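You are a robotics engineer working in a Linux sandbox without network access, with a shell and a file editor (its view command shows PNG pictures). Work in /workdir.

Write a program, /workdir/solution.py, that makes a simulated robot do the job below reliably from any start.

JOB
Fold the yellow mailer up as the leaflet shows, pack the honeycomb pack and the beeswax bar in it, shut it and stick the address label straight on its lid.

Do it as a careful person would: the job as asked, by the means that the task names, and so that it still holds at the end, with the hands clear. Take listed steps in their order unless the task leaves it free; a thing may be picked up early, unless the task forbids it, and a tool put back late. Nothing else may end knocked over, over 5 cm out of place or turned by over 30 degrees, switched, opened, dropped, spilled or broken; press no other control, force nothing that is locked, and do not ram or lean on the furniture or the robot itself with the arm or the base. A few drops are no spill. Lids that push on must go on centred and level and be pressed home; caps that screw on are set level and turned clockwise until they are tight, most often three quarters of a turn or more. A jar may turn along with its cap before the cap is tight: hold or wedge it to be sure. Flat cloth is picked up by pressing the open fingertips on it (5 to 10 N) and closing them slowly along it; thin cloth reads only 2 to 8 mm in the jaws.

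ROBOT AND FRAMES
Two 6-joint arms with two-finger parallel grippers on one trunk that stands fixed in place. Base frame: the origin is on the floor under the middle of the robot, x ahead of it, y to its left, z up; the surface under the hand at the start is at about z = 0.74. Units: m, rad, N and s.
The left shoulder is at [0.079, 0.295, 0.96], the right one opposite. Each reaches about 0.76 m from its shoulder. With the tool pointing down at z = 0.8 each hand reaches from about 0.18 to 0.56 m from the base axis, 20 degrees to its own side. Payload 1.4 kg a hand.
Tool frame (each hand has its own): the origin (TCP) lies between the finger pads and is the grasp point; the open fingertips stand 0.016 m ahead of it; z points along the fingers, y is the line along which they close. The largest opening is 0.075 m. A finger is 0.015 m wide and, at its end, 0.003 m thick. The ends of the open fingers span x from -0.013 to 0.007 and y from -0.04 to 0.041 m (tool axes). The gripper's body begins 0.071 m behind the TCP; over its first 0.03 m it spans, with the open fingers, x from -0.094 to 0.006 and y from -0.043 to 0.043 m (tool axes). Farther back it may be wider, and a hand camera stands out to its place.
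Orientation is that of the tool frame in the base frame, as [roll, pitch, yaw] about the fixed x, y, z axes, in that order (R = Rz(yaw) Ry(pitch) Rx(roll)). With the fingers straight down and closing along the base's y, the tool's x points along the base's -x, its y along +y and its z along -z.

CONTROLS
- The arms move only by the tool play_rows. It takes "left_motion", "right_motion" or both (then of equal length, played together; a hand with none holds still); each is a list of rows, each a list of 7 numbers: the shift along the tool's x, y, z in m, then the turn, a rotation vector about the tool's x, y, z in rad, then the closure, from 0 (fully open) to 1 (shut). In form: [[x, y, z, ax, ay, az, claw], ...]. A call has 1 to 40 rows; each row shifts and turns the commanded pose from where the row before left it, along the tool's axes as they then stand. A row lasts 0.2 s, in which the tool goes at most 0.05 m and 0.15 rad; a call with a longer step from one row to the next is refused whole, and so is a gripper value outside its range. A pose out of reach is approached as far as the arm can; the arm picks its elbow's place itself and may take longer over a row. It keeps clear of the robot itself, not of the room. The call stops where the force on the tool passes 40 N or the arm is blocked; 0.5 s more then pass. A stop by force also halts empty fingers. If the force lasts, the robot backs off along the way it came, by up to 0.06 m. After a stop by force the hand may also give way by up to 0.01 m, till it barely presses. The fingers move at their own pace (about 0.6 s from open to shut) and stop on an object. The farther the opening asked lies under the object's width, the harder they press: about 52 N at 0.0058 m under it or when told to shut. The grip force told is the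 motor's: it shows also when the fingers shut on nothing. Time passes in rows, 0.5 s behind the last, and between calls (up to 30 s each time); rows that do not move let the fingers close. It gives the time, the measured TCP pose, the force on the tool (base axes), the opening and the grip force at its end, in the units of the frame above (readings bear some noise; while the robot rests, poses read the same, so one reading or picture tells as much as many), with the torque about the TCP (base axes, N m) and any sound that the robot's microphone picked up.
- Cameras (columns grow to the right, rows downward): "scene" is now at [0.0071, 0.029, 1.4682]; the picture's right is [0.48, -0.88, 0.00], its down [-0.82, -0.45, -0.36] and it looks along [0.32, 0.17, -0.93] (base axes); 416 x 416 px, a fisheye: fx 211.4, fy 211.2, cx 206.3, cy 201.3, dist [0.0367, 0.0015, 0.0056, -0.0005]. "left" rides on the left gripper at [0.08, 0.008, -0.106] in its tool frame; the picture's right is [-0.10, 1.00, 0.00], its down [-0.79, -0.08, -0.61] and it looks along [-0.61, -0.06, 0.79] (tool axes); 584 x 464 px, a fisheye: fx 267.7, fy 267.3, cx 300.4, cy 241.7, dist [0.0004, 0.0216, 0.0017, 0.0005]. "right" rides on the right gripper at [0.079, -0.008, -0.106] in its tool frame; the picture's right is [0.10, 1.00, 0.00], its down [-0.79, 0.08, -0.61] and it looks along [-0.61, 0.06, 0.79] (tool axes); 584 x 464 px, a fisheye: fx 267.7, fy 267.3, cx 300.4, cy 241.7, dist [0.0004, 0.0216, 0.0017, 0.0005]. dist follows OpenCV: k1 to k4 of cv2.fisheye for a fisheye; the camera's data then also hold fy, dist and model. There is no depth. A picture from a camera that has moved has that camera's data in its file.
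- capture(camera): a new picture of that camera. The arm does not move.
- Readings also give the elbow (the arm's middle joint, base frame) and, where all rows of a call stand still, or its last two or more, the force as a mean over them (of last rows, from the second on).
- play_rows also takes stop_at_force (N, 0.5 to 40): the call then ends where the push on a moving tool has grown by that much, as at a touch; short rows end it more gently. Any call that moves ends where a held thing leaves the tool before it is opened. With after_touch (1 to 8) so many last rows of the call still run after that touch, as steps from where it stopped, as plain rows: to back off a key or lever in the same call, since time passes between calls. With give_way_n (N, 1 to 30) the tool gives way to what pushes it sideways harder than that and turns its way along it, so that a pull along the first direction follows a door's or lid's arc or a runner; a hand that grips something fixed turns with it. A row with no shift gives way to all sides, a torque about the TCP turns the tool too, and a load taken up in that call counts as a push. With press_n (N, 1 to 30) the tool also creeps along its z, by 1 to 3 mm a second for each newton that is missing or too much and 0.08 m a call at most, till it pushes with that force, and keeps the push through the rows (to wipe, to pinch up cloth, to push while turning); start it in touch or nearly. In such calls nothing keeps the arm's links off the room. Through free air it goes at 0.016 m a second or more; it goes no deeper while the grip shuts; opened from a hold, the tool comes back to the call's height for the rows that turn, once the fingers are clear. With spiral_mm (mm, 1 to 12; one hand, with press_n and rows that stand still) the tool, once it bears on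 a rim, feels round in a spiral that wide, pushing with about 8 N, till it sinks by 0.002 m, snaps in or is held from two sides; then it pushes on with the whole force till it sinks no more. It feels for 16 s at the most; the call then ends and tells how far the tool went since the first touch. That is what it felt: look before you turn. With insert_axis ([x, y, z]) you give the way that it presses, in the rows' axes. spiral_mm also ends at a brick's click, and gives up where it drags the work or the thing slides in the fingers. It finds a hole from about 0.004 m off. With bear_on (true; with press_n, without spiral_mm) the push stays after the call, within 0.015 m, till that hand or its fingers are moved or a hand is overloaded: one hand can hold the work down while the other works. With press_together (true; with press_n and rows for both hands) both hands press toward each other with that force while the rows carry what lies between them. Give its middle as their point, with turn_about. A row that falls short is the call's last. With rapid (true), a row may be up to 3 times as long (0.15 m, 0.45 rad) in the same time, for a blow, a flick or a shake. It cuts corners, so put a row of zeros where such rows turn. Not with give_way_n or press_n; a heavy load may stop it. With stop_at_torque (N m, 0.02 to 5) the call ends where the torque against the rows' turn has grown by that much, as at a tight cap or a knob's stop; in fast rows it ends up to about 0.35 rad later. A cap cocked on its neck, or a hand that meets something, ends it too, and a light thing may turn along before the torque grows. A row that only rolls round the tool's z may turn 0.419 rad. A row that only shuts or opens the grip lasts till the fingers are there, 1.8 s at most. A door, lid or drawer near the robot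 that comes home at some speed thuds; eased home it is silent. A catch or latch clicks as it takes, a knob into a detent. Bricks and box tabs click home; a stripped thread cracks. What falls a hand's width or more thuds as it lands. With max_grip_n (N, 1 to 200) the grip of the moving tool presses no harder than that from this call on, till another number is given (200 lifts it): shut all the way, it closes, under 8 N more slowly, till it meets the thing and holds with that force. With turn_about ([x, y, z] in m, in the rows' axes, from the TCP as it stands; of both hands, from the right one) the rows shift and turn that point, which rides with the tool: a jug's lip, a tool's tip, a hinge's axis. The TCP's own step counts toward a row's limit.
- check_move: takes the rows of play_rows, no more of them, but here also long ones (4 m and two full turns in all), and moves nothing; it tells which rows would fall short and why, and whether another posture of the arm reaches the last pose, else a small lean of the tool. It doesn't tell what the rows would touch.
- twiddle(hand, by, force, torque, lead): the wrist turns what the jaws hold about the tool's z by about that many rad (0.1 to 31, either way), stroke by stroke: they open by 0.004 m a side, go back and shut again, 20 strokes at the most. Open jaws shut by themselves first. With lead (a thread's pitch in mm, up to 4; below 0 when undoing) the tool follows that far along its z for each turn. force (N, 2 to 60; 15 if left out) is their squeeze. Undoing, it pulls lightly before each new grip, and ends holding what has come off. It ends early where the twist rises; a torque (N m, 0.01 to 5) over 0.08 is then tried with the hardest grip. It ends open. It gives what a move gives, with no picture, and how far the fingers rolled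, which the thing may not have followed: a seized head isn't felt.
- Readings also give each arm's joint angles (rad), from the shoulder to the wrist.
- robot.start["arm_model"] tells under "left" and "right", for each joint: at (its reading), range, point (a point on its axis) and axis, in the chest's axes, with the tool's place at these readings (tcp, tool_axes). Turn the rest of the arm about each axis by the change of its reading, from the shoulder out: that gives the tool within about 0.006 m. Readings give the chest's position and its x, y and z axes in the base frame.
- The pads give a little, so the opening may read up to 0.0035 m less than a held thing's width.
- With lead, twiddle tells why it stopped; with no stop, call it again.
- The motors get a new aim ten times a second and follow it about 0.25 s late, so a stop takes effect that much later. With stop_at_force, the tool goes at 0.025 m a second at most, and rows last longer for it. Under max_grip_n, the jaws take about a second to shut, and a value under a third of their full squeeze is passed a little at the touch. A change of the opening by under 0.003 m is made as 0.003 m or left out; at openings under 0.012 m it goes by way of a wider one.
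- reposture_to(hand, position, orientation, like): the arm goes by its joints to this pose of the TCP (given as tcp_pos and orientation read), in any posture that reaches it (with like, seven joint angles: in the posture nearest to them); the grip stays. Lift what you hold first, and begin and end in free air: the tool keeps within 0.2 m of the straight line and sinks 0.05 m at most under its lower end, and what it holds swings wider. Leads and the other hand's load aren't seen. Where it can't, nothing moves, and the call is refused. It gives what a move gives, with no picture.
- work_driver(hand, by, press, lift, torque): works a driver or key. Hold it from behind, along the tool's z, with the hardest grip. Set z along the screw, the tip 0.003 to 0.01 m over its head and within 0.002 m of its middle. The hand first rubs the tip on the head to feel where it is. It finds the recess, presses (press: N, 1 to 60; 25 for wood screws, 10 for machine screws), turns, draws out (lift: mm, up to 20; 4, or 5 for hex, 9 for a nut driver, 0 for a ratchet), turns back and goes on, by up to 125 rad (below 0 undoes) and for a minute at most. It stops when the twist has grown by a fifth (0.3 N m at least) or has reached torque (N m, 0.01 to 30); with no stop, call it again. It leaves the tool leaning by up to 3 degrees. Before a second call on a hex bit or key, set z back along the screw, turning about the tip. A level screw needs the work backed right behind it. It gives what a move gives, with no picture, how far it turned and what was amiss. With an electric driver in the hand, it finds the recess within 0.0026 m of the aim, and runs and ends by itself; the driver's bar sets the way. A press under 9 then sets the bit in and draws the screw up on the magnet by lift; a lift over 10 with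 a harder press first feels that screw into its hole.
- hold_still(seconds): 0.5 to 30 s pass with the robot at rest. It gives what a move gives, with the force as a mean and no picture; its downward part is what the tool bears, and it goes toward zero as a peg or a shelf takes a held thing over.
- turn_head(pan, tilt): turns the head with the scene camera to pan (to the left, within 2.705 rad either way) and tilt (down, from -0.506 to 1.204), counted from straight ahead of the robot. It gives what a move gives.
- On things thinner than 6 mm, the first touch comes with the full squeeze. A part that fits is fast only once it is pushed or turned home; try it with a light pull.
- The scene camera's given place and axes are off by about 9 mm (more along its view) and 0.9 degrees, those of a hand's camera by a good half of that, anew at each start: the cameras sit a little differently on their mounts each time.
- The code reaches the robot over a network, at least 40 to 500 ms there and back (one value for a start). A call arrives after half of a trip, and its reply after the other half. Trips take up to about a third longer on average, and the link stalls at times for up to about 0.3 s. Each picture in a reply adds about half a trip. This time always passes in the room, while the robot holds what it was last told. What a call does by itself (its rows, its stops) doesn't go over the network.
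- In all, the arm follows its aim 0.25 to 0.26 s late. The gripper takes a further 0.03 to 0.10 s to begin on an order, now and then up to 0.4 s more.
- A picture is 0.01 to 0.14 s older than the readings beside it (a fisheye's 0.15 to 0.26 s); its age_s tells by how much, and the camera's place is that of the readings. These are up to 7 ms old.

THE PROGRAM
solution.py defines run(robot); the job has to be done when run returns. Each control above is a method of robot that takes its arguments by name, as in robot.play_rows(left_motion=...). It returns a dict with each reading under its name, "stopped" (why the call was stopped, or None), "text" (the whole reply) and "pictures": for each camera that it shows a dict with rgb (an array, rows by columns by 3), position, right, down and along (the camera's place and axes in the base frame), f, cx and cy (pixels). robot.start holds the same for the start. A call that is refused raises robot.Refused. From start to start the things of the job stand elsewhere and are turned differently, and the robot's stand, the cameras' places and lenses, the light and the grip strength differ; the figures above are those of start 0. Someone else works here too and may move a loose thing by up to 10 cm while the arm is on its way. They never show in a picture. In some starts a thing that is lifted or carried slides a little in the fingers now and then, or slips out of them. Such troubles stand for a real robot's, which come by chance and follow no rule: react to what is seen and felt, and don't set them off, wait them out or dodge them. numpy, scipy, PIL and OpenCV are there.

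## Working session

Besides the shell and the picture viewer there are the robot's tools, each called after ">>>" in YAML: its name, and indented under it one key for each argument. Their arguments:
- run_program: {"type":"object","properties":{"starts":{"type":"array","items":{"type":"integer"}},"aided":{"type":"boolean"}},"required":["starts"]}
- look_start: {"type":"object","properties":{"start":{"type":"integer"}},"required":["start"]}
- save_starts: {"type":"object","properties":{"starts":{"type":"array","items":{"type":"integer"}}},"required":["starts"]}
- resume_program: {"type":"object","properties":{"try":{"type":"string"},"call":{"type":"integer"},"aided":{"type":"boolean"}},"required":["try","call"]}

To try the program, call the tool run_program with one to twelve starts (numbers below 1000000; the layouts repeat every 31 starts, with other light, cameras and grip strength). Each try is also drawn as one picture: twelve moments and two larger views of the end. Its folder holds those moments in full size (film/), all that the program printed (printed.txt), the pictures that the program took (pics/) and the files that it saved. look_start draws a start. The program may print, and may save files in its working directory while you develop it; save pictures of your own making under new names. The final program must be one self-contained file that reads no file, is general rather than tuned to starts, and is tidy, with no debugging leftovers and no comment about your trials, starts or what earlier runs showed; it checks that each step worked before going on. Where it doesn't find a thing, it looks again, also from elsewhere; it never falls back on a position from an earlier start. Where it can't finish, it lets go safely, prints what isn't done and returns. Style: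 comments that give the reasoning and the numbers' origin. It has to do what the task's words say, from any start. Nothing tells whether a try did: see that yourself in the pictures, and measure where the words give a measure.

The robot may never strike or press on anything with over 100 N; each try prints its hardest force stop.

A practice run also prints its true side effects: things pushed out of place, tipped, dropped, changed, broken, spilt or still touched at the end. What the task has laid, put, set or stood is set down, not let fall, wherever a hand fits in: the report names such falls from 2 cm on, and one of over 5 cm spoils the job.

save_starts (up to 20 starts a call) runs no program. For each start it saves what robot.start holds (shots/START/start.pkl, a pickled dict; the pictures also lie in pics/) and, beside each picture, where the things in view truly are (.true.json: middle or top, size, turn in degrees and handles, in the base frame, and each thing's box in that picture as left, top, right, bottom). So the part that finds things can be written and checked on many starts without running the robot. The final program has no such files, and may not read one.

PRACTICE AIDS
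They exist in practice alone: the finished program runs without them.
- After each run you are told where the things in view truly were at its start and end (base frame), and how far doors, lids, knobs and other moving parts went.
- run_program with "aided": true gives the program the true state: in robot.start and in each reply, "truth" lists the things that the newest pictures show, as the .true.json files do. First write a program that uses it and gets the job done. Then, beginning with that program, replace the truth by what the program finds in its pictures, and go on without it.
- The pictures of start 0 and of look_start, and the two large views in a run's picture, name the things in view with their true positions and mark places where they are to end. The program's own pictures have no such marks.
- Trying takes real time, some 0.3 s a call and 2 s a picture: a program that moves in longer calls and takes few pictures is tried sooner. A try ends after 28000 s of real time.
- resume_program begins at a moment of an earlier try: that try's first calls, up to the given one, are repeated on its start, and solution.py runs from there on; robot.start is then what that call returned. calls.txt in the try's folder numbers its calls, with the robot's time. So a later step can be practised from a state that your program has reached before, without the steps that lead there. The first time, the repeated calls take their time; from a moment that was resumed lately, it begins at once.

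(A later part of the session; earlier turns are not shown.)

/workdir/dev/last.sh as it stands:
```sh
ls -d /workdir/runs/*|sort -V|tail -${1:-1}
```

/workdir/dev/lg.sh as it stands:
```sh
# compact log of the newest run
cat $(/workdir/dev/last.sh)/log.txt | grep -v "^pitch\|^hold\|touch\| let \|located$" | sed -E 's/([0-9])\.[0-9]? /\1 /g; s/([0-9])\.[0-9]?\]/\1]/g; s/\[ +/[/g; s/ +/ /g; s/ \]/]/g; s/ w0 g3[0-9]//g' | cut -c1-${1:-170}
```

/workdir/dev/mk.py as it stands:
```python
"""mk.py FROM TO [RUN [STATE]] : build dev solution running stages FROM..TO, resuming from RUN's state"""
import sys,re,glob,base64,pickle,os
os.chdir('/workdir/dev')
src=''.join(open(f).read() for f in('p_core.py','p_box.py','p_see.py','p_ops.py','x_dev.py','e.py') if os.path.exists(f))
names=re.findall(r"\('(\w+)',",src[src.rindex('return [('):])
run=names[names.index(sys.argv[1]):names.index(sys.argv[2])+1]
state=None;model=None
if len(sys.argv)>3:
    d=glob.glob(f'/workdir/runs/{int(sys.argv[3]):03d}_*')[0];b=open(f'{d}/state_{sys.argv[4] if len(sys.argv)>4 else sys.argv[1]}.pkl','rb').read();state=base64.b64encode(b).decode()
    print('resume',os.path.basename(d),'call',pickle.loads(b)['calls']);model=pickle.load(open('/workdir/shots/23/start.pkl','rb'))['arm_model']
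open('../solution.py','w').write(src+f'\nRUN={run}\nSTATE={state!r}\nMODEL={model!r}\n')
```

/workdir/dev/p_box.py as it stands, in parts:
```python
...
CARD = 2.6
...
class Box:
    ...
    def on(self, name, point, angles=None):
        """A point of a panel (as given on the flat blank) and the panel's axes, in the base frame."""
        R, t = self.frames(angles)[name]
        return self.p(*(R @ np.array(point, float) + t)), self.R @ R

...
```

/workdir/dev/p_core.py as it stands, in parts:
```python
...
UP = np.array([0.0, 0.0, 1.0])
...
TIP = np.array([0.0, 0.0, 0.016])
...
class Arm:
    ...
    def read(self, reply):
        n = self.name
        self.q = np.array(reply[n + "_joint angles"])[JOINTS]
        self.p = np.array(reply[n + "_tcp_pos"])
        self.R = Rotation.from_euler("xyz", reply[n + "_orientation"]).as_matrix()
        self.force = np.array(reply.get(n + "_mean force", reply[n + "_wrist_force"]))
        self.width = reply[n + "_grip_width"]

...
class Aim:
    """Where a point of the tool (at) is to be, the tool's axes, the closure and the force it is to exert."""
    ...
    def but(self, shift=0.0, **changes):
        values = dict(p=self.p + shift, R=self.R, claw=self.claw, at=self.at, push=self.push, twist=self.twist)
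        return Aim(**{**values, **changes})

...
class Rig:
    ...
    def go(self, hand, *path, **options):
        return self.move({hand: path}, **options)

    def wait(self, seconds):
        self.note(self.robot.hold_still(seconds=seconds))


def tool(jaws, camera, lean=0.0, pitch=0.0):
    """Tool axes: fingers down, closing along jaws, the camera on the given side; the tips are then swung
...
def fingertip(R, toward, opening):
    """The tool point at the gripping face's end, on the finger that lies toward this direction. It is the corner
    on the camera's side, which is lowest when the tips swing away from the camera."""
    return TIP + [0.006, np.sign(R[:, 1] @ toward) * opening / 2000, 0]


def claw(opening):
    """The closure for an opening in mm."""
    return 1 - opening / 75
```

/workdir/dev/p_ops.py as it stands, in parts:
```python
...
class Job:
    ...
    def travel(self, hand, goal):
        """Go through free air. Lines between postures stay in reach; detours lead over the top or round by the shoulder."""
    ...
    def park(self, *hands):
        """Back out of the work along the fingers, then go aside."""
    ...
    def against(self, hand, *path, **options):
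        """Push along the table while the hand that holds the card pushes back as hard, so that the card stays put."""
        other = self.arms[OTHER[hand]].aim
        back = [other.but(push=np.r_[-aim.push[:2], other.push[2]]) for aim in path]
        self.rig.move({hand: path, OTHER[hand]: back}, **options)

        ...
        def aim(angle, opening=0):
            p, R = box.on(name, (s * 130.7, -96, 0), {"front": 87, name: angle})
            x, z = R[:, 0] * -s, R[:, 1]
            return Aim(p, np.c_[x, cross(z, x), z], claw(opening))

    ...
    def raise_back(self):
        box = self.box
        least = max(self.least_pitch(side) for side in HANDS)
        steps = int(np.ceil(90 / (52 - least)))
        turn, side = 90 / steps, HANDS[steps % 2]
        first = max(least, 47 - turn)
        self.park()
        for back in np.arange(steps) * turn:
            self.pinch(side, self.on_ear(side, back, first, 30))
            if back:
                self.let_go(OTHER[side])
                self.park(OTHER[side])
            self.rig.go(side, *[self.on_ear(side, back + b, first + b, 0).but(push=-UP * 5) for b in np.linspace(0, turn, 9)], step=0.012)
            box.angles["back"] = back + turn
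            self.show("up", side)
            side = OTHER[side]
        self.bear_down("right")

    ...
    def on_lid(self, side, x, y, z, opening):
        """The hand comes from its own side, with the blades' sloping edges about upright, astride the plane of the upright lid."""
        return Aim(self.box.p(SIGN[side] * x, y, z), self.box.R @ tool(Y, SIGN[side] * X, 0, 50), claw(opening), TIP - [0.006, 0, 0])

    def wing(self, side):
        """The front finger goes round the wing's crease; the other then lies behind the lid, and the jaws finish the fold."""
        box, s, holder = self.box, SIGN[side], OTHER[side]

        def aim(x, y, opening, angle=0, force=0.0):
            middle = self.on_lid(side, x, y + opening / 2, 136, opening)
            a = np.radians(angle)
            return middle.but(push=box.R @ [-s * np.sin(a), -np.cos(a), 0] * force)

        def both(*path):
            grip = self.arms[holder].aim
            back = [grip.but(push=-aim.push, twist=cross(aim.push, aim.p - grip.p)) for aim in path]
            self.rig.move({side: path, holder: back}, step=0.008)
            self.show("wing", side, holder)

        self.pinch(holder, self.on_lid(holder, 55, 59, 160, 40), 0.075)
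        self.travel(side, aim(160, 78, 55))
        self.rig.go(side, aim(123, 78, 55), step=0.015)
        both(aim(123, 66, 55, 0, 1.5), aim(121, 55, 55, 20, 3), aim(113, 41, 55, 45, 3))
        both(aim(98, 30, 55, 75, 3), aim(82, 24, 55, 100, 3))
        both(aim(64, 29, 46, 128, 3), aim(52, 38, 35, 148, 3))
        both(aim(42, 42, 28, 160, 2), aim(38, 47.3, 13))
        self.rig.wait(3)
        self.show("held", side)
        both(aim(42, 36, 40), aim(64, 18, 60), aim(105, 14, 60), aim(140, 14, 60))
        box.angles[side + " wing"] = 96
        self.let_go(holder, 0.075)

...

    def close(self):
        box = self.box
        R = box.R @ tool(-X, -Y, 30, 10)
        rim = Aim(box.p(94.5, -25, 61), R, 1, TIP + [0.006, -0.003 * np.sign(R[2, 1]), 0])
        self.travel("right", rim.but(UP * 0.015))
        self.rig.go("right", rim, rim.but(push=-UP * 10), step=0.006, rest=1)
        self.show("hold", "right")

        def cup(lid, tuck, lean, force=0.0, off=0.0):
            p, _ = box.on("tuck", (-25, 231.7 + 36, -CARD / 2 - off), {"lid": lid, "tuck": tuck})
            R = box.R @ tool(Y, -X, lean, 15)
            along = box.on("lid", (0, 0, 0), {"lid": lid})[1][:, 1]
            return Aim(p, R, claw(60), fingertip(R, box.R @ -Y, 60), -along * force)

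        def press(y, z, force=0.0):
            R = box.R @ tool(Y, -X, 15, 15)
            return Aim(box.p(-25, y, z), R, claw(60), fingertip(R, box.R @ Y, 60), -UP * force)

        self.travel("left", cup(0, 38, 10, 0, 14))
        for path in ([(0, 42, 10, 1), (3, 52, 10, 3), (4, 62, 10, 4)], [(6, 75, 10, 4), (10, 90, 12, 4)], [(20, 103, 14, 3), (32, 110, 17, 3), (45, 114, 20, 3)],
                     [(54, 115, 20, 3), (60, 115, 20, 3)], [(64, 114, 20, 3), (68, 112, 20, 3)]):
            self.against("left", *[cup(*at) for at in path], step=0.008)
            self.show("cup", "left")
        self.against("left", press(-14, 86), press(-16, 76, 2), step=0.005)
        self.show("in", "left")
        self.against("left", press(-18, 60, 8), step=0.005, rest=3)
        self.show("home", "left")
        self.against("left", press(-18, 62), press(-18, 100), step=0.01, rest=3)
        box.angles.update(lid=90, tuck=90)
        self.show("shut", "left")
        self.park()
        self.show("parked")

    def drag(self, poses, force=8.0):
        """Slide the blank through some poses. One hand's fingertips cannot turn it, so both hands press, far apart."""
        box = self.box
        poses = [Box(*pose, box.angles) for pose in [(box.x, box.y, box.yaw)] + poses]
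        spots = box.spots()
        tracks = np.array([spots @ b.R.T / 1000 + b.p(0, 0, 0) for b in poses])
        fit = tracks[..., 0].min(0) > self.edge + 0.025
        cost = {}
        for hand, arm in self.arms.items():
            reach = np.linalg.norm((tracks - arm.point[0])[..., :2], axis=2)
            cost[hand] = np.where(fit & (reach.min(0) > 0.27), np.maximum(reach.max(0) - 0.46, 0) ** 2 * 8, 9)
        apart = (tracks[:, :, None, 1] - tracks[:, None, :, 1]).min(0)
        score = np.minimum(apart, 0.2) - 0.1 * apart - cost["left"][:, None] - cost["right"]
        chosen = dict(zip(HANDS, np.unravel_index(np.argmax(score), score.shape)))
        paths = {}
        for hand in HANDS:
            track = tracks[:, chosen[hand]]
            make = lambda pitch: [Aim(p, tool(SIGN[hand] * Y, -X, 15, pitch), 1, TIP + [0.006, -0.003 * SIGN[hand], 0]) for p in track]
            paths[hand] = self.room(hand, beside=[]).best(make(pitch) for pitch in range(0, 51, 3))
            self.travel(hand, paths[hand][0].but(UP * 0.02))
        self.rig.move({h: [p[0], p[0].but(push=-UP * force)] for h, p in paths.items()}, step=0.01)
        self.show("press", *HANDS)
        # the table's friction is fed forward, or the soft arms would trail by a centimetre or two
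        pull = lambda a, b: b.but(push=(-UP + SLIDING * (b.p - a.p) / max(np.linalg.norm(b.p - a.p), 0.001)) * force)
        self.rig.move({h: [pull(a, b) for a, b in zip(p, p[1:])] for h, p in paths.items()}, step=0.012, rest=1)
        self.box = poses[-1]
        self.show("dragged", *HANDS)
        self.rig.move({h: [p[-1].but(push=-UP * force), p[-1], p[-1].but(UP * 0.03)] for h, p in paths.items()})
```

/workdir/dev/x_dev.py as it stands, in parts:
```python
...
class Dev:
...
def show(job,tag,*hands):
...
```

```bash
cd /workdir/dev; python3 - <<'E'
s=open('p_ops.py').read()
s=s.replace('''        both(aim(42, 36, 40), aim(64, 18, 60), aim(105, 14, 60), aim(140, 14, 60))
''','''        both(aim(48, 38, 35), aim(56, 33, 42), aim(68, 27, 50))
        both(aim(84, 24, 55), aim(104, 24, 55))
        both(aim(140, 24, 55))
''')
s=s.replace('''        box = self.box
        grip = self.on_lid("left", 45, 59, 205, 40)''','''        box = self.box
        R = box.R @ tool(-X, -Y, 30, 10)
        rim = Aim(box.p(94.5, -25, 61), R, 1, TIP + [0.006, -0.003 * np.sign(R[2, 1]), 0])
        self.travel("right", rim.but(UP * 0.015))
        self.rig.go("right", rim, rim.but(push=-UP * 10), step=0.006, rest=1)
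        self.show("hold", "right")
        grip = self.on_lid("left", 45, 59, 205, 40)''')
a=s.index("    def close(self):");b=s.index("        def press(y, z")
s=s[:a]+'''    def close(self):
        box = self.box

        def cup(lid, tuck, lean, moment=180.0, off=0.0, reach=43):
            p, _ = box.on("tuck", (-25, 231.7 + reach, -CARD / 2 - off), {"lid": lid, "tuck": tuck})
            R = box.R @ tool(Y, -X, lean, 15)
            along = box.on("lid", (0, 0, 0), {"lid": lid})[1][:, 1]
            return Aim(p, R, claw(60), fingertip(R, box.R @ -Y, 60), -along * moment / reach / np.sin(np.radians(tuck)))

'''+s[b:]
a=s.index('''        self.travel("left", cup(0, 38''');b=s.index('''            self.against("left", *[cup(*at)''')
s=s[:a]+'''        self.travel("left", cup(0, 40, 10, 0, 14))
        for path in ([(0, 40, 10, 0), (13, 47, 10, 70)], [(17, 55, 10, 150), (20, 65, 10)], [(24, 80, 10), (28, 95, 12)], [(35, 108, 15), (45, 117, 20)],
                     [(54, 118, 20), (62, 118, 20)], [(66, 117, 20), (69, 115, 20)]):
'''+s[b:]
open('p_ops.py','w').write(s)
E
python3 mk.py rw look 39; python3 dry.py 23; grep "hold\|tight\|grip\|tuck to" /tmp/dry/log.txt
```

```text
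resume 039_start23 call 185
rw : l.lid 0@12, l.tuck 0@12, l.left wing 2@12, r.right wing 0@24, r.lid 1@34, r.tuck 1@34
lw : r.right wing 2@54, r.lid 0@54, r.tuck 0@54, l.left wing 0@60, l.lid 1@70, l.tuck 1@70
tuck : r.right outer 3@94, r.right top 0@94, r.right inner 2@94, r.right front ear 7@94, l.tuck 0@101
close : r.right front ear 7@121, r.right outer 3@121, r.right top 0@121, r.right inner 2@121, l.tuck 0@127, l.front 4@142, r.lid 4@156, r.right wing 5@156
time 112 calls 50
tuck to 78
```

>>> resume_program:
  try: "039_start23"
  call: 185
  aided: true

```text
start 23: the program ran to its end; ended at 532 s after 59 calls; force stops 1, the hardest at 41 N; side effects: none; picture: runs/040_start23/film.png
truly, at the start (base frame, m): yellow mailer middle [0.359, -0.012, 0.741], turned -89.0 degrees; honeycomb pack middle [0.346, 0.441, 0.753], turned -119.0 degrees; yellow mailer inside top [0.363, -0.011, 0.743], turned -89.0 degrees; beeswax bar middle [0.333, 0.31, 0.75], turned 158.0 degrees; address label middle [0.385, -0.329, 0.815], turned -125.0 degrees; yellow mailer right outer wall middle [0.36, -0.139, 0.741], turned to -0.0 degrees (shut 90.0, open 0.0); yellow mailer right front ear middle [0.274, -0.133, 0.741], turned to -0.0 degrees (shut 90.0, open 0.0); yellow mailer right wall top middle [0.361, -0.171, 0.741], turned to 0.0 degrees (shut 90.0, open 0.0); yellow mailer front wall middle [0.271, -0.012, 0.741], turned to 0.0 degrees (shut 90.0, open 0.0); yellow mailer right inner wall middle [0.361, -0.203, 0.741], turned to 0.0 degrees (shut 90.0, open 0.0); yellow mailer right back ear middle [0.447, -0.132, 0.741], turned to 0.0 degrees (shut 90.0, open 0.0); yellow mailer back wall middle [0.447, -0.011, 0.741], turned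 to -0.0 degrees (shut 90.0, open 0.0); yellow mailer left inner wall middle [0.357, 0.18, 0.741], turned to 0.0 degrees (shut 90.0, open 0.0); yellow mailer left front ear middle [0.271, 0.109, 0.741], turned to -0.0 degrees (shut 90.0, open 0.0); yellow mailer left outer wall middle [0.358, 0.116, 0.741], turned to -0.0 degrees (shut 90.0, open 0.0); yellow mailer right lid wing middle [0.536, -0.118, 0.741], turned to 0.0 degrees (shut 90.0, open 0.0)
truly, at the end (base frame, m): yellow mailer middle [0.412, 0.173, 0.741], turned -66.0 degrees; honeycomb pack middle [0.403, 0.202, 0.756], turned -156.0 degrees; yellow mailer inside top [0.416, 0.175, 0.743], turned -66.0 degrees; beeswax bar middle [0.429, 0.132, 0.753], turned -159.0 degrees; address label middle [0.385, -0.329, 0.815], turned -125.0 degrees; yellow mailer left lid wing middle [0.405, 0.263, 0.854], turned to 95.7 degrees (shut 90.0, open 0.0); yellow mailer left wall top middle [0.373, 0.26, 0.8], turned to 86.7 degrees (shut 90.0, open 0.0); yellow mailer left outer wall middle [0.372, 0.263, 0.771], turned to 89.5 degrees (shut 90.0, open 0.0); yellow mailer left inner wall middle [0.375, 0.257, 0.771], turned to 92.6 degrees (shut 90.0, open 0.0); label feeder middle [0.421, -0.353, 0.777], turned -125.0 degrees; yellow mailer left front ear middle [0.343, 0.246, 0.769], turned to 89.5 degrees (shut 90.0, open 0.0); yellow mailer tuck flap middle [0.43, 0.181, 0.924], turned to 55.4 degrees (shut 90.0, open 0.0); yellow mailer lid middle [0.459, 0.194, 0.856], turned to 9.9 degrees (shut 90.0, open 0.0); yellow mailer front wall middle [0.358, 0.149, 0.77], turned to 89.6 degrees (shut 90.0, open 0.0); yellow mailer back wall middle [0.467, 0.198, 0.771], turned to 89.0 degrees (shut 90.0,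 open 0.0); yellow mailer right lid wing middle [0.478, 0.102, 0.854], turned to 77.4 degrees (shut 90.0, open 0.0)
truly, parts that move: yellow mailer right outer wall turns from 90 (shut) to 0 (open) degrees: -0 at the start, -0 to 90.5 on the way, 89.5 at the end; yellow mailer right front ear turns from 90 (shut) to 0 (open) degrees: -0 at the start, -0 to 90.7 on the way, 89.5 at the end; yellow mailer right wall top turns from 90 (shut) to 0 (open) degrees: 0 at the start, 0 to 99.2 on the way, 93.2 at the end; yellow mailer front wall turns from 90 (shut) to 0 (open) degrees: 0 at the start, 0 to 89.6 on the way, 89.6 at the end; yellow mailer right inner wall turns from 90 (shut) to 0 (open) degrees: 0 at the start, 0 to 108.2 on the way, 86.1 at the end; yellow mailer right back ear turns from 90 (shut) to 0 (open) degrees: 0 at the start, 0 to 91.2 on the way, 89.5 at the end; yellow mailer back wall turns from 90 (shut) to 0 (open) degrees: -0 at the start, -0 to 91.3 on the way, 89 at the end; yellow mailer left inner wall turns from 90 (shut) to 0 (open) degrees: 0 at the start, 0 to 93.2 on the way, 92.6 at the end
```

```bash
cd /workdir/dev; ./lg.sh 200
```

```text
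== rw 411 185 0
2 pinched l:[-55 59 159] lag[-0 0 -0] F[-0 3 0] w2 g50
5 wing r:[112 64 133] lag[-0 -3 -2] F[1 4 -0] l:[-55 62 160] lag[-0 3 0] F[-1 1 -0] w2 g50 M(-1,5,-2) Rw=43
6 wing r:[79 50 136] lag[-2 -1 -0] F[2 -0 -1] l:[-53 59 160] lag[1 0 0] F[-3 -3 -1] w2 g51 M(-1,4,-1) Rw=100
7 wing r:[51 60 137] lag[-0 5 1] F[4 -7 0] l:[-54 55 159] lag[0 -3 -0] F[-0 6 0] w2 g50 Rw=158
8 wing r:[39 54 135] lag[1 0 -0] F[1 1 0] w13 g1 l:[-55 58 160] lag[-0 -0 -0] F[-1 3 1] w2 g50 M(-1,2,-0) Rw=167
9 held r:[39 54 135] lag[1 0 -0] F[3 -3 -0] w13 g1 M(-1,2,-0)
10 wing r:[68 46 133] lag[0 -5 -2] F[-2 3 -1] l:[-55 62 159] lag[-0 3 -0] F[-0 2 -0] w2 g50 M(-0,8,0) Rw=110
11 wing r:[102 49 133] lag[-1 -1 -2] F[-1 4 -0] l:[-55 62 159] lag[-0 3 -0] F[0 2 0] w2 g50 M(-0,8,0) Rw=64
12 wing r:[139 52 133] lag[-0 0 -2] F[-1 4 -0] l:[-55 62 159] lag[-0 3 -0] F[0 2 -0] w2 g50 M(-0,9,0) Rw=76
== lw 445 201 44
14 located M(-0,9,-0)
17 pinched r:[55 57 160] lag[0 -1 -0] F[1 -3 0] w2 g50 M(1,-4,1) Rw=74
20 wing l:[-114 66 135] lag[-1 -1 -0] F[-4 6 -0] r:[54 61 160] lag[-0 2 0] F[2 -4 0] w2 g49 M(1,1,1) Lw=31
21 wing l:[-82 55 136] lag[-0 3 0] F[-2 3 -0] r:[53 58 160] lag[-1 -0 0] F[4 -2 0] w2 g50 M(1,-1,1) Lw=95
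22 wing l:[-53 62 136] lag[-1 6 0] F[-1 -6 0] r:[54 56 159] lag[-0 -2 -0] F[1 0 0] w2 g50 M(1,-1,1) Lw=165
23 wing l:[-40 52 134] lag[-2 -1 -1] F[-2 3 0] r:[55 59 160] lag[0 0 0] F[1 2 0] w2 g49 M(1,2,0) Lw=167
24 held l:[-40 52 134] lag[-2 -1 -1] F[-1 2 0] M(1,2,0) Rw=72
25 wing l:[-68 52 134] lag[-0 0 -1] F[0 5 -1] r:[55 59 160] lag[0 0 -0] F[1 0 0] w2 g50 M(1,2,0) Lw=122
26 wing l:[-105 52 135] lag[-1 0 -0] F[0 -3 -0] r:[55 59 160] lag[0 0 -0] F[0 0 0] w2 g50 M(1,2,0) Lw=96
27 wing l:[-141 51 136] lag[-1 0 0] F[2 -3 0] r:[55 59 160] lag[0 0 -0] F[0 -0 0] w2 g50 M(1,2,0)
== tuck 474 217 79
29 located M(1,2,0)
31 hold r:[97 -27 58] lag[2 -2 -2] F[-0 2 10] front=90
tuck to 78
34 pinched l:[-45 59 206] lag[-0 0 1] F[-0 0 1] w2 g50 lid=-2 tuck=2
35 tuck l:[-45 28 181] lag[-0 -0 0] F[-3 -0 4] w2 g50 lid=1 tuck=78
== close 500 228 110
41 cup l:[-25 4 192] lag[-0 5 -1] F[1 4 3] lid=9 tuck=51
42 cup l:[-25 -11 172] lag[-0 9 -0] F[1 3 3] lid=15 tuck=73
43 cup l:[-25 -22 139] lag[-0 7 0] F[1 1 3] lid=24 tuck=106
44 cup l:[-23 -18 104] lag[1 16 3] F[1 3 0] lid=17 tuck=56
45 cup l:[-20 -17 82] lag[4 25 10] F[-1 -0 4] lid=22 tuck=72
46 cup l:[-19 -15 72] lag[5 30 13] F[-1 1 6] lid=23 tuck=84
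47 in l:[-28 11 93] lag[-3 27 17] F[-5 1 10] w60 g4 M(-5,-20,8) lid=26 tuck=83 Rw=78
stopped: stopped in row 6 (left hand): the force on the tool passed its limit at 41 N (the readings are from after the stop); the commanded pose is now the measured one []
50 home l:[-27 -6 83] lag[0 -0 -0] F[-2 -2 4] M(-6,-19,8) tuck=87 Rt=93 Ri=86
51 shut l:[-24 -12 102] lag[0 5 2] F[-0 0 -0] M(-2,-51,2) lid=21 tuck=67
53 parked M(-106,11,25) lid=10 tuck=55
== look 531 243 149
53 located M(-106,11,25)
53 end
```

```bash
cd /workdir/dev; python3 - <<'E'
s=open('p_ops.py').read()
a=s.index("        def aim(x, y, opening, angle=0, force=0.0):");b=s.index("        def both(*path):")
s=s[:a]+'''        def aim(angle, force=0.0, reach=35):
            c, n = np.cos(np.radians(angle)), np.sin(np.radians(angle))
            y = 59 - reach * n - CARD / 2
            opening = min(55, 59 + CARD / 2 - y + (167 - angle) / 3.5)
            return self.on_lid(side, 87 + reach * c, y + opening / 2, 136, opening).but(push=box.R @ [-s * n, -c, 0] * force)

'''+s[b:]
a=s.index("        self.travel(side, aim(160, 78, 55))");b=s.index('''        box.angles[side + " wing"] = 96''')
s=s[:a]+'''        self.travel(side, aim(-16, 0, 75))
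        self.rig.go(side, aim(-35, 0, 43), step=0.015)
        both(aim(-12, 1.5), aim(8, 3), aim(35, 3))
        both(aim(65, 3), aim(95, 3))
        both(aim(120, 3), aim(140, 3))
        both(aim(155, 2), aim(167, 0, 34))
        self.rig.wait(4)
        self.show("held", side)
        both(aim(150, 0, 31), aim(125, 0, 30), aim(100, 0, 30))
        both(aim(60, 0, 33), aim(30, 0, 60))
'''+s[b:]
open('p_ops.py','w').write(s)
E
python3 mk.py rw look 39; python3 dry.py 23; grep "hold\|tight\|grip\|tuck to" /tmp/dry/log.txt
```

```text
resume 039_start23 call 185
rw : l.lid 0@12, l.tuck 0@12, l.left wing 2@12, r.right wing 0@23, r.lid 1@31, r.tuck 1@31
lw : r.right wing 2@49, r.lid 0@49, r.tuck 0@49, l.left wing 0@54, l.lid 1@62, l.tuck 1@62
tuck : r.right outer 3@84, r.right top 0@84, r.right inner 2@84, r.right front ear 7@84, l.tuck 0@91
close : r.right front ear 7@111, r.right outer 3@111, r.right top 0@111, r.right inner 2@111, l.tuck 0@117, l.front 4@132, r.lid 4@146, r.right wing 5@146
time 110 calls 48
tuck to 78
```

>>> resume_program:
  try: "039_start23"
  call: 185
  aided: true

```text
start 23: the program ran to its end; ended at 531 s after 57 calls; force stops 0; side effects: none; picture: runs/041_start23/film.png
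truly, at the start (base frame, m): yellow mailer middle [0.359, -0.012, 0.741], turned -89.0 degrees; honeycomb pack middle [0.346, 0.441, 0.753], turned -119.0 degrees; yellow mailer inside top [0.363, -0.011, 0.743], turned -89.0 degrees; beeswax bar middle [0.333, 0.31, 0.75], turned 158.0 degrees; address label middle [0.385, -0.329, 0.815], turned -125.0 degrees; yellow mailer right outer wall middle [0.36, -0.139, 0.741], turned to -0.0 degrees (shut 90.0, open 0.0); yellow mailer right front ear middle [0.274, -0.133, 0.741], turned to -0.0 degrees (shut 90.0, open 0.0); yellow mailer right wall top middle [0.361, -0.171, 0.741], turned to 0.0 degrees (shut 90.0, open 0.0); yellow mailer front wall middle [0.271, -0.012, 0.741], turned to 0.0 degrees (shut 90.0, open 0.0); yellow mailer right inner wall middle [0.361, -0.203, 0.741], turned to 0.0 degrees (shut 90.0, open 0.0); yellow mailer right back ear middle [0.447, -0.132, 0.741], turned to 0.0 degrees (shut 90.0, open 0.0); yellow mailer back wall middle [0.447, -0.011, 0.741], turned to -0.0 degrees (shut 90.0, open 0.0); yellow mailer left inner wall middle [0.357, 0.18, 0.741], turned to 0.0 degrees (shut 90.0, open 0.0); yellow mailer left front ear middle [0.271, 0.109, 0.741], turned to -0.0 degrees (shut 90.0, open 0.0); yellow mailer left outer wall middle [0.358, 0.116, 0.741], turned to -0.0 degrees (shut 90.0, open 0.0); yellow mailer right lid wing middle [0.536, -0.118, 0.741], turned to 0.0 degrees (shut 90.0, open 0.0)
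truly, at the end (base frame, m): yellow mailer middle [0.415, 0.149, 0.741], turned -72.0 degrees; honeycomb pack middle [0.407, 0.179, 0.756], turned -163.0 degrees; yellow mailer inside top [0.419, 0.151, 0.743], turned -72.0 degrees; beeswax bar middle [0.427, 0.108, 0.753], turned -162.0 degrees; address label middle [0.385, -0.329, 0.815], turned -125.0 degrees; yellow mailer left lid wing middle [0.414, 0.239, 0.852], turned to 93.5 degrees (shut 90.0, open 0.0); yellow mailer left wall top middle [0.386, 0.24, 0.8], turned to 86.7 degrees (shut 90.0, open 0.0); label feeder middle [0.421, -0.353, 0.777], turned -125.0 degrees; yellow mailer left outer wall middle [0.385, 0.243, 0.771], turned to 89.5 degrees (shut 90.0, open 0.0); yellow mailer left front ear middle [0.354, 0.23, 0.769], turned to 89.5 degrees (shut 90.0, open 0.0); yellow mailer left inner wall middle [0.387, 0.237, 0.771], turned to 92.6 degrees (shut 90.0, open 0.0); yellow mailer tuck flap middle [0.426, 0.153, 0.92], turned to 57.4 degrees (shut 90.0, open 0.0); yellow mailer lid middle [0.46, 0.164, 0.856], turned to 13.3 degrees (shut 90.0, open 0.0); yellow mailer front wall middle [0.359, 0.131, 0.77], turned to 89.6 degrees (shut 90.0, open 0.0); yellow mailer back wall middle [0.472, 0.168, 0.771], turned to 89.1 degrees (shut 90.0, open 0.0); yellow mailer right lid wing middle [0.466, 0.076, 0.852], turned to 92.9 degrees (shut 90.0, open 0.0)
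truly, parts that move: yellow mailer right outer wall turns from 90 (shut) to 0 (open) degrees: -0 at the start, -0 to 90.4 on the way, 89.5 at the end; yellow mailer right front ear turns from 90 (shut) to 0 (open) degrees: -0 at the start, -0 to -0 on the way, -0 at the end; yellow mailer right wall top turns from 90 (shut) to 0 (open) degrees: 0 at the start, 0 to 90.1 on the way, 90 at the end; yellow mailer front wall turns from 90 (shut) to 0 (open) degrees: 0 at the start, 0 to 89.6 on the way, 89.6 at the end; yellow mailer right inner wall turns from 90 (shut) to 0 (open) degrees: 0 at the start, 0 to 89.3 on the way, 89.3 at the end; yellow mailer right back ear turns from 90 (shut) to 0 (open) degrees: 0 at the start, 0 to 0 on the way, 0 at the end; yellow mailer back wall turns from 90 (shut) to 0 (open) degrees: -0 at the start, -0 to 91.3 on the way, 89.1 at the end; yellow mailer left inner wall turns from 90 (shut) to 0 (open) degrees: 0 at the start, 0 to 92.6 on the way, 92.6 at the end
```

```bash
cd /workdir/dev; ./lg.sh 200
```

```text
== rw 411 185 0
2 pinched l:[-56 59 161] lag[-1 -0 1] F[-0 0 2] w2 g50 M(-1,2,-1) front=89
5 wing r:[115 62 133] lag[-0 -2 -2] F[0 5 -2] l:[-53 60 161] lag[1 1 1] F[-2 1 2] w2 g50 M(1,2,-2) Rw=40
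6 wing r:[80 48 137] lag[-3 -2 1] F[2 -2 -0] l:[-53 59 161] lag[2 0 1] F[-0 1 1] w2 g50 M(0,3,-1) Rw=99
7 wing r:[60 56 137] lag[0 4 1] F[4 -6 0] w33 g1 l:[-53 57 161] lag[1 -1 1] F[-0 5 2] w2 g50 M(0,2,-1) Rw=146
8 wing r:[54 55 136] lag[1 0 0] F[2 -3 0] w10 g2 l:[-54 59 161] lag[0 0 1] F[0 -6 0] w2 g50 M(-0,3,-1) Rw=166
9 held r:[54 55 136] lag[0 0 0] F[3 -2 1] w10 g1 M(-0,3,-1)
10 wing r:[82 53 132] lag[0 0 -3] F[-2 3 -0] l:[-54 59 161] lag[0 0 1] F[-1 -2 0] w2 g51 M(-0,3,-1) Rw=103
11 wing r:[138 56 133] lag[-0 0 -2] F[-0 3 -1] l:[-54 59 161] lag[0 0 1] F[-0 -2 -0] w2 g50 M(-0,3,-1) Rw=97
== lw 445 200 59
13 located M(-0,3,-1)
16 pinched r:[55 58 160] lag[0 -1 0] F[-0 1 1] w2 g50
19 wing l:[-116 64 135] lag[-0 -0 -0] F[-3 6 -0] r:[54 61 160] lag[-0 2 0] F[3 -3 1] w2 g50 M(-0,0,1) Lw=34 Rw=94
20 wing l:[-82 51 136] lag[1 1 0] F[-3 2 -1] r:[52 58 161] lag[-2 -0 1] F[0 2 1] w2 g50 Lw=96
21 wing l:[-61 58 137] lag[-1 6 1] F[-3 3 -0] r:[53 56 160] lag[-1 -2 0] F[1 5 2] w2 g50 Lw=149
22 wing l:[-57 55 136] lag[-3 0 0] F[-1 -2 -1] w6 g5 r:[54 58 160] lag[-0 -0 0] F[1 -2 1] w2 g50 Lw=172
23 held l:[-56 53 134] lag[-3 -1 -1] F[-0 0 0] Lw=164
24 wing l:[-83 55 135] lag[-1 1 -0] F[1 -4 0] r:[54 58 160] lag[-0 -0 0] F[1 -1 1] w2 g50 Lw=100
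25 wing l:[-139 56 136] lag[-1 1 0] F[1 -4 -0] r:[54 58 160] lag[-0 -0 0] F[1 -1 -0] w2 g50 Lw=94
== tuck 473 215 107
29 hold r:[96 -28 58] lag[2 -3 -3] F[1 -0 12]
tuck to 78
32 pinched l:[-45 59 204] lag[-0 0 -0] F[-0 -0 -0] w2 g50
33 tuck l:[-45 28 181] lag[-0 -0 0] F[-4 -1 4] w2 g50 tuck=77
== close 500 226 154
39 cup l:[-25 3 193] lag[-0 5 -0] F[1 5 2] lid=9 tuck=51
40 cup l:[-25 -13 173] lag[-0 8 0] F[1 3 3] lid=15 tuck=71
41 cup l:[-25 -26 140] lag[-0 4 1] F[1 1 4] lid=26 tuck=99
42 cup l:[-23 -21 105] lag[1 14 4] F[2 2 0] lid=19 tuck=58
43 cup l:[-21 -19 81] lag[3 23 11] F[-0 0 3] lid=24 tuck=68
44 cup l:[-20 -17 71] lag[4 28 13] F[-1 -0 6] lid=25 tuck=81
45 in l:[-27 8 93] lag[-2 24 17] F[-3 -0 13] w60 g4 M(-4,-20,9) lid=30 tuck=67
46 home l:[-32 8 82] lag[-7 26 22] F[-5 -7 31] w62 g15 M(-4,-20,9) back=85 lid=38 tuck=73
 >> stopped in row 7 (left hand): the held thing left the tool; the commanded pose is now the measured one
stopped: stopped in row 7 (left hand): the held thing left the tool; the commanded pose is now the measured one []
49 shut l:[-25 -27 97] lag[0 0 0] F[-1 -0 0] w59 g1 M(-6,-32,15) back=91 lid=25 tuck=62
51 parked M(-81,19,20) back=89 lid=13 tuck=57
== look 530 241 198
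51 located M(-81,19,20)
51 end
```

```bash
cd /workdir/dev; ls $(./last.sh) $(./last.sh)/film $(./last.sh)/pics | head -60; tail -22 $(./last.sh)/calls.txt | cut -c1-150
```

```text
/workdir/runs/041_start23:
calls.txt
film
film.png
log.txt
pics
printed.txt
rec.pkl
solution.py
state_close.pkl
state_end.pkl
state_look.pkl
state_lw.pkl
state_rw.pkl
state_tuck.pkl

/workdir/runs/041_start23/film:
00_409s.png
01_411s.png
02_433s.png
03_446s.png
04_470s.png
05_474s.png
06_474s.png
07_499s.png
08_500s.png
09_527s.png
10_530s.png
11_531s.png

/workdir/runs/041_start23/pics:
235_scene.json
235_scene.png
251_scene.json
251_scene.png
267_scene.json
267_scene.png
279_scene.json
279_scene.png
295_scene.json
295_scene.png
221 485.7 s play_rows
222 490.2 s play_rows
223 494.9 s hold_still
224 497.5 s play_rows
225 499.0 s play_rows
226 500.2 s play_rows
227 500.4 s capture
228 503.7 s play_rows
229 505.8 s play_rows
230 507.4 s play_rows
231 509.1 s play_rows
232 511.1 s play_rows
233 512.8 s play_rows
234 514.0 s play_rows
235 516.5 s play_rows
236 518.7 s play_rows
237 521.2 s play_rows
238 522.1 s reposture_to
239 523.1 s reposture_to
240 527.2 s play_rows
241 530.2 s play_rows
242 530.4 s capture
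```

View /workdir/runs/041_start23/film.png

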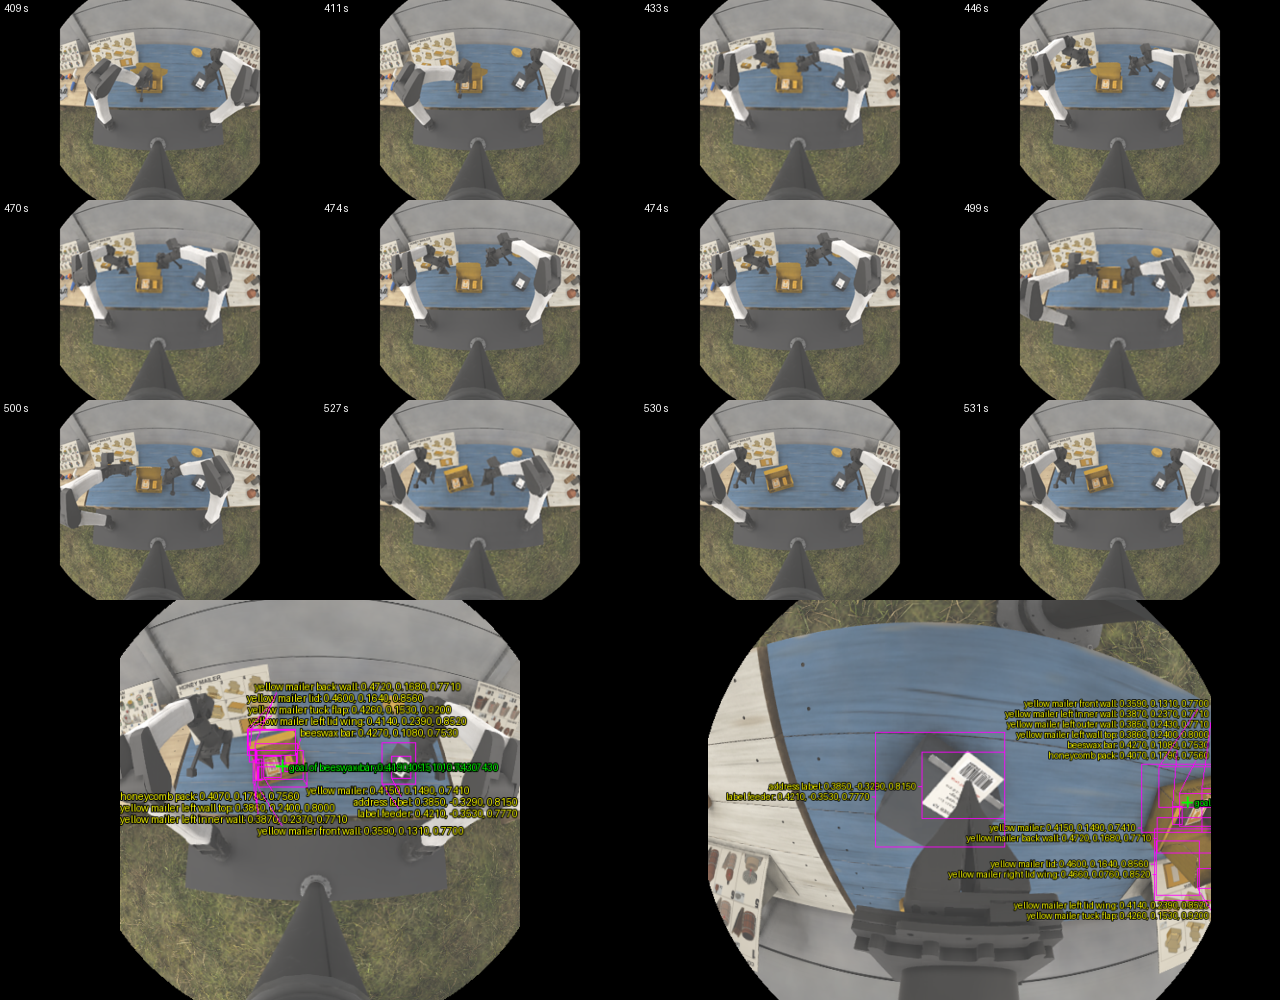

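```bash
cd /workdir/dev; python3 - <<'E'
s=open('p_ops.py').read()
s=s.replace('''[(24, 80, 10), (28, 95, 12)], [(35, 108, 15), (45, 117, 20)],
''','''[(24, 80, 10)], [(28, 95, 12)], [(31, 101, 13)], [(35, 106, 15)], [(40, 110, 17)], [(45, 113, 20)],
''').replace('''            self.show("cup", "left")
''','''            self.show("cup", "left")
            if Dev.true and Dev.true.angles["tuck"] < path[-1][1] - 30: return
''')
open('p_ops.py','w').write(s)
E
python3 mk.py close look 41
```

```text
resume 041_start23 call 226
```

>>> resume_program:
  try: "041_start23"
  call: 226
  aided: true

```text
start 23: the program ran to its end; ended at 515 s after 11 calls; force stops 0; side effects: hp mailer lid is still touched; hp mailer right roll is still touched; picture: runs/042_start23/film.png
truly, at the start (base frame, m): yellow mailer middle [0.359, -0.012, 0.741], turned -89.0 degrees; honeycomb pack middle [0.346, 0.441, 0.753], turned -119.0 degrees; yellow mailer inside top [0.363, -0.011, 0.743], turned -89.0 degrees; beeswax bar middle [0.333, 0.31, 0.75], turned 158.0 degrees; address label middle [0.385, -0.329, 0.815], turned -125.0 degrees; yellow mailer right outer wall middle [0.36, -0.139, 0.741], turned to -0.0 degrees (shut 90.0, open 0.0); yellow mailer right front ear middle [0.274, -0.133, 0.741], turned to -0.0 degrees (shut 90.0, open 0.0); yellow mailer right wall top middle [0.361, -0.171, 0.741], turned to 0.0 degrees (shut 90.0, open 0.0); yellow mailer front wall middle [0.271, -0.012, 0.741], turned to 0.0 degrees (shut 90.0, open 0.0); yellow mailer right inner wall middle [0.361, -0.203, 0.741], turned to 0.0 degrees (shut 90.0, open 0.0); yellow mailer right back ear middle [0.447, -0.132, 0.741], turned to 0.0 degrees (shut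 90.0, open 0.0); yellow mailer back wall middle [0.447, -0.011, 0.741], turned to -0.0 degrees (shut 90.0, open 0.0); yellow mailer left inner wall middle [0.357, 0.18, 0.741], turned to 0.0 degrees (shut 90.0, open 0.0); yellow mailer left front ear middle [0.271, 0.109, 0.741], turned to -0.0 degrees (shut 90.0, open 0.0); yellow mailer left outer wall middle [0.358, 0.116, 0.741], turned to -0.0 degrees (shut 90.0, open 0.0); yellow mailer right lid wing middle [0.536, -0.118, 0.741], turned to 0.0 degrees (shut 90.0, open 0.0)
truly, at the end (base frame, m): yellow mailer middle [0.394, 0.069, 0.741], turned -92.0 degrees; honeycomb pack middle [0.397, 0.101, 0.756], turned 178.0 degrees; yellow mailer inside top [0.398, 0.069, 0.743], turned -92.0 degrees; beeswax bar middle [0.394, 0.028, 0.753], turned 178.0 degrees; address label middle [0.385, -0.329, 0.815], turned -125.0 degrees; yellow mailer right wall top middle [0.391, -0.025, 0.799], turned to 90.1 degrees (shut 90.0, open 0.0); yellow mailer tuck flap middle [0.385, 0.069, 0.91], turned to 61.3 degrees (shut 90.0, open 0.0); yellow mailer right front ear middle [0.358, -0.025, 0.769], turned to 90.0 degrees (shut 90.0, open 0.0); yellow mailer lid middle [0.431, 0.068, 0.853], turned to 19.9 degrees (shut 90.0, open 0.0); yellow mailer right outer wall middle [0.391, -0.029, 0.771], turned to 90.4 degrees (shut 90.0, open 0.0); yellow mailer right inner wall middle [0.391, -0.022, 0.771], turned to 89.2 degrees (shut 90.0, open 0.0); yellow mailer right lid wing middle [0.408, -0.017, 0.847], turned to 92.9 degrees (shut 90.0, open 0.0); yellow mailer left lid wing middle [0.413, 0.154, 0.847], turned to 93.8 degrees (shut 90.0, open 0.0); yellow mailer left wall top middle [0.397, 0.164, 0.8], turned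 to 86.8 degrees (shut 90.0, open 0.0); yellow mailer front wall middle [0.335, 0.071, 0.77], turned to 89.5 degrees (shut 90.0, open 0.0); yellow mailer back wall middle [0.452, 0.067, 0.771], turned to 91.3 degrees (shut 90.0, open 0.0)
truly, parts that move: yellow mailer right outer wall turns from 90 (shut) to 0 (open) degrees: -0 at the start, -0 to 90.4 on the way, 90.4 at the end; yellow mailer right front ear turns from 90 (shut) to 0 (open) degrees: -0 at the start, -0 to 90 on the way, 90 at the end; yellow mailer right wall top turns from 90 (shut) to 0 (open) degrees: 0 at the start, 0 to 90.1 on the way, 90.1 at the end; yellow mailer front wall turns from 90 (shut) to 0 (open) degrees: 0 at the start, 0 to 89.5 on the way, 89.5 at the end; yellow mailer right inner wall turns from 90 (shut) to 0 (open) degrees: 0 at the start, 0 to 89.3 on the way, 89.2 at the end; yellow mailer right back ear turns from 90 (shut) to 0 (open) degrees: 0 at the start, 0 to 0 on the way, 0 at the end; yellow mailer back wall turns from 90 (shut) to 0 (open) degrees: -0 at the start, -0 to 91.3 on the way, 91.3 at the end; yellow mailer left inner wall turns from 90 (shut) to 0 (open) degrees: 0 at the start, 0 to 92.5 on the way, 92.5 at the end
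```

```bash
cd /workdir/dev; cat $(./last.sh)/log.txt
```

```text
== close 500.2 226 0
-1 located
1 cup l:[-25.1   3.4 193.6] lag[-0.1  5.5 -0.5] F[1.3 4.8 2.2] lid=9 tuck=50
2 cup l:[-25.4 -13.1 172.7] lag[-0.4  8.6 -0. ] F[1.8 3.8 4.1] lid=15 tuck=72
3 cup l:[-25.5 -21.9 157. ] lag[-0.5  6.7  1.4] F[1.8 3.3 5.5] lid=20 tuck=85
4 cup l:[-26.  -26.9 140.1] lag[-1.   3.8  1.3] F[0.6 3.1 3.7] lid=26 tuck=99
5 cup l:[-26.2 -28.7 132. ] lag[-1.2  3.3  1.5] F[1.4 0.3 4.8] lid=30 tuck=106
6 cup l:[-26.3 -31.5 122. ] lag[-1.3  2.5  0.7] F[1.  0.8 4.3] lid=34 tuck=112
7 cup l:[-25.6 -31.3 112.3] lag[-0.6  5.3  1. ] F[1.  1.1 2.7] lid=31 tuck=118
8 cup l:[-23.8 -24.3 106.2] lag[ 1.2 14.4  4.5] F[1.3 3.3 1.5] lid=20 tuck=61
== look 514.4 236 22
8 located
8 end
```

```bash
cd /workdir/dev; python3 - <<'E'
s=open('p_ops.py').read()
a=s.index("    def close(self):");b=s.index("    def drag(self")
s=s[:a]+'''    def close(self):
        box, lean = self.box, 12

        def cup(lid, tuck, reach, spare=0.0, moment=180.0, off=0.0):
            p, _ = box.on("tuck", (-25, 231.7 + reach, -CARD / 2 - off), {"lid": lid, "tuck": tuck})
            R, along = box.R @ tool(Y, -X, lean, 15), box.on("lid", (0, 0, 0), {"lid": lid})[1][:, 1]
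            depth = reach * np.sin(np.radians(tuck))
            opening = (depth + CARD / 2 * (1 - np.cos(np.radians(tuck))) + spare) / np.cos(np.radians(lid - lean))
            return Aim(p, R, claw(opening), fingertip(R, box.R @ -Y, opening), -along * moment / depth)

        def press(lid, reach, force=0.0, off=0.0):
            R = box.R @ tool(Y, -X, 3, 15)
            p, _ = box.on("lid", (-25, 117 + reach, -CARD / 2 - off), {"lid": lid})
            return Aim(p, R, claw(72), fingertip(R, box.R @ Y, 72), -UP * force)

        self.travel("left", cup(0, 40, 43, 20, 0, 14))
        for path in ([(0, 40, 43, 20, 0), (13, 47, 43, 18, 70), (17, 55, 43, 15, 150), (20, 65, 42, 12)], [(24, 80, 41, 9), (28, 95, 40, 6)], [(31, 103, 39, 3), (35, 110, 38)],
                     [(40, 113, 37), (45, 115, 36)], [(54, 116, 35), (61, 116, 34)], [(65, 115, 33), (69, 114, 32)]):
            self.against("left", *[cup(*at) for at in path], step=0.008)
            self.show("cup", "left")
            if Dev.true and Dev.true.angles["tuck"] < path[-1][1] - 30: return
        self.against("left", press(71, 62, 2), step=0.005)
        self.show("in", "left")
        self.against("left", press(80, 64, 3), press(90, 66, 6), step=0.005, rest=3)
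        self.show("home", "left")
        self.against("left", press(90, 66), press(90, 66, 0, 35), step=0.01, rest=3)
        box.angles.update(lid=90, tuck=90)
        self.show("shut", "left")
        self.park()
        self.show("parked")

'''+s[b:]
open('p_ops.py','w').write(s)
E
python3 mk.py close look 41; python3 dry.py 23
```

```text
resume 041_start23 call 226
close : r.right front ear 7@0, r.right outer 3@0, r.right top 0@0, r.right inner 2@0, l.tuck 0@6, r.lid 4@33, r.right wing 5@33
time 28 calls 13
```

>>> resume_program:
  try: "041_start23"
  call: 226
  aided: true

```text
start 23: the program ran to its end; ended at 529 s after 16 calls; force stops 0; side effects: none; picture: runs/043_start23/film.png
truly, at the start (base frame, m): yellow mailer middle [0.359, -0.012, 0.741], turned -89.0 degrees; honeycomb pack middle [0.346, 0.441, 0.753], turned -119.0 degrees; yellow mailer inside top [0.363, -0.011, 0.743], turned -89.0 degrees; beeswax bar middle [0.333, 0.31, 0.75], turned 158.0 degrees; address label middle [0.385, -0.329, 0.815], turned -125.0 degrees; yellow mailer right outer wall middle [0.36, -0.139, 0.741], turned to -0.0 degrees (shut 90.0, open 0.0); yellow mailer right front ear middle [0.274, -0.133, 0.741], turned to -0.0 degrees (shut 90.0, open 0.0); yellow mailer right wall top middle [0.361, -0.171, 0.741], turned to 0.0 degrees (shut 90.0, open 0.0); yellow mailer front wall middle [0.271, -0.012, 0.741], turned to 0.0 degrees (shut 90.0, open 0.0); yellow mailer right inner wall middle [0.361, -0.203, 0.741], turned to 0.0 degrees (shut 90.0, open 0.0); yellow mailer right back ear middle [0.447, -0.132, 0.741], turned to 0.0 degrees (shut 90.0, open 0.0); yellow mailer back wall middle [0.447, -0.011, 0.741], turned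 to -0.0 degrees (shut 90.0, open 0.0); yellow mailer left inner wall middle [0.357, 0.18, 0.741], turned to 0.0 degrees (shut 90.0, open 0.0); yellow mailer left front ear middle [0.271, 0.109, 0.741], turned to -0.0 degrees (shut 90.0, open 0.0); yellow mailer left outer wall middle [0.358, 0.116, 0.741], turned to -0.0 degrees (shut 90.0, open 0.0); yellow mailer right lid wing middle [0.536, -0.118, 0.741], turned to 0.0 degrees (shut 90.0, open 0.0)
truly, at the end (base frame, m): yellow mailer middle [0.362, 0.077, 0.741], turned -75.0 degrees; honeycomb pack middle [0.356, 0.108, 0.756], turned -165.0 degrees; yellow mailer inside top [0.366, 0.078, 0.743], turned -75.0 degrees; beeswax bar middle [0.374, 0.038, 0.753], turned -165.0 degrees; address label middle [0.385, -0.329, 0.815], turned -125.0 degrees; yellow mailer left lid wing middle [0.363, 0.166, 0.851], turned to 93.7 degrees (shut 90.0, open 0.0); yellow mailer lid middle [0.405, 0.088, 0.855], turned to 12.9 degrees (shut 90.0, open 0.0); yellow mailer left wall top middle [0.338, 0.169, 0.8], turned to 86.7 degrees (shut 90.0, open 0.0); yellow mailer tuck flap middle [0.368, 0.078, 0.915], turned to 66.2 degrees (shut 90.0, open 0.0); yellow mailer left inner wall middle [0.339, 0.165, 0.771], turned to 92.5 degrees (shut 90.0, open 0.0); yellow mailer left outer wall middle [0.337, 0.172, 0.771], turned to 89.5 degrees (shut 90.0, open 0.0); yellow mailer back wall middle [0.419, 0.092, 0.771], turned to 90.8 degrees (shut 90.0, open 0.0); yellow mailer front wall middle [0.305, 0.062, 0.77], turned to 89.6 degrees (shut 90.0, open 0.0); yellow mailer right lid wing middle [0.406, 0.0, 0.852], turned to 92.9 degrees (shut 90.0, open 0.0); label feeder middle [0.421, -0.353, 0.777], turned -125.0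 degrees; yellow mailer right wall top middle [0.386, -0.015, 0.8], turned to 90.1 degrees (shut 90.0, open 0.0)
truly, parts that move: yellow mailer right outer wall turns from 90 (shut) to 0 (open) degrees: -0 at the start, -0 to 90.4 on the way, 89.5 at the end; yellow mailer right front ear turns from 90 (shut) to 0 (open) degrees: -0 at the start, -0 to 90 on the way, 89.5 at the end; yellow mailer right wall top turns from 90 (shut) to 0 (open) degrees: 0 at the start, 0 to 90.1 on the way, 90.1 at the end; yellow mailer front wall turns from 90 (shut) to 0 (open) degrees: 0 at the start, 0 to 89.6 on the way, 89.6 at the end; yellow mailer right inner wall turns from 90 (shut) to 0 (open) degrees: 0 at the start, 0 to 89.2 on the way, 89.2 at the end; yellow mailer right back ear turns from 90 (shut) to 0 (open) degrees: 0 at the start, 0 to 0 on the way, 0 at the end; yellow mailer back wall turns from 90 (shut) to 0 (open) degrees: -0 at the start, -0 to 91.3 on the way, 90.8 at the end; yellow mailer left inner wall turns from 90 (shut) to 0 (open) degrees: 0 at the start, 0 to 92.5 on the way, 92.5 at the end
```

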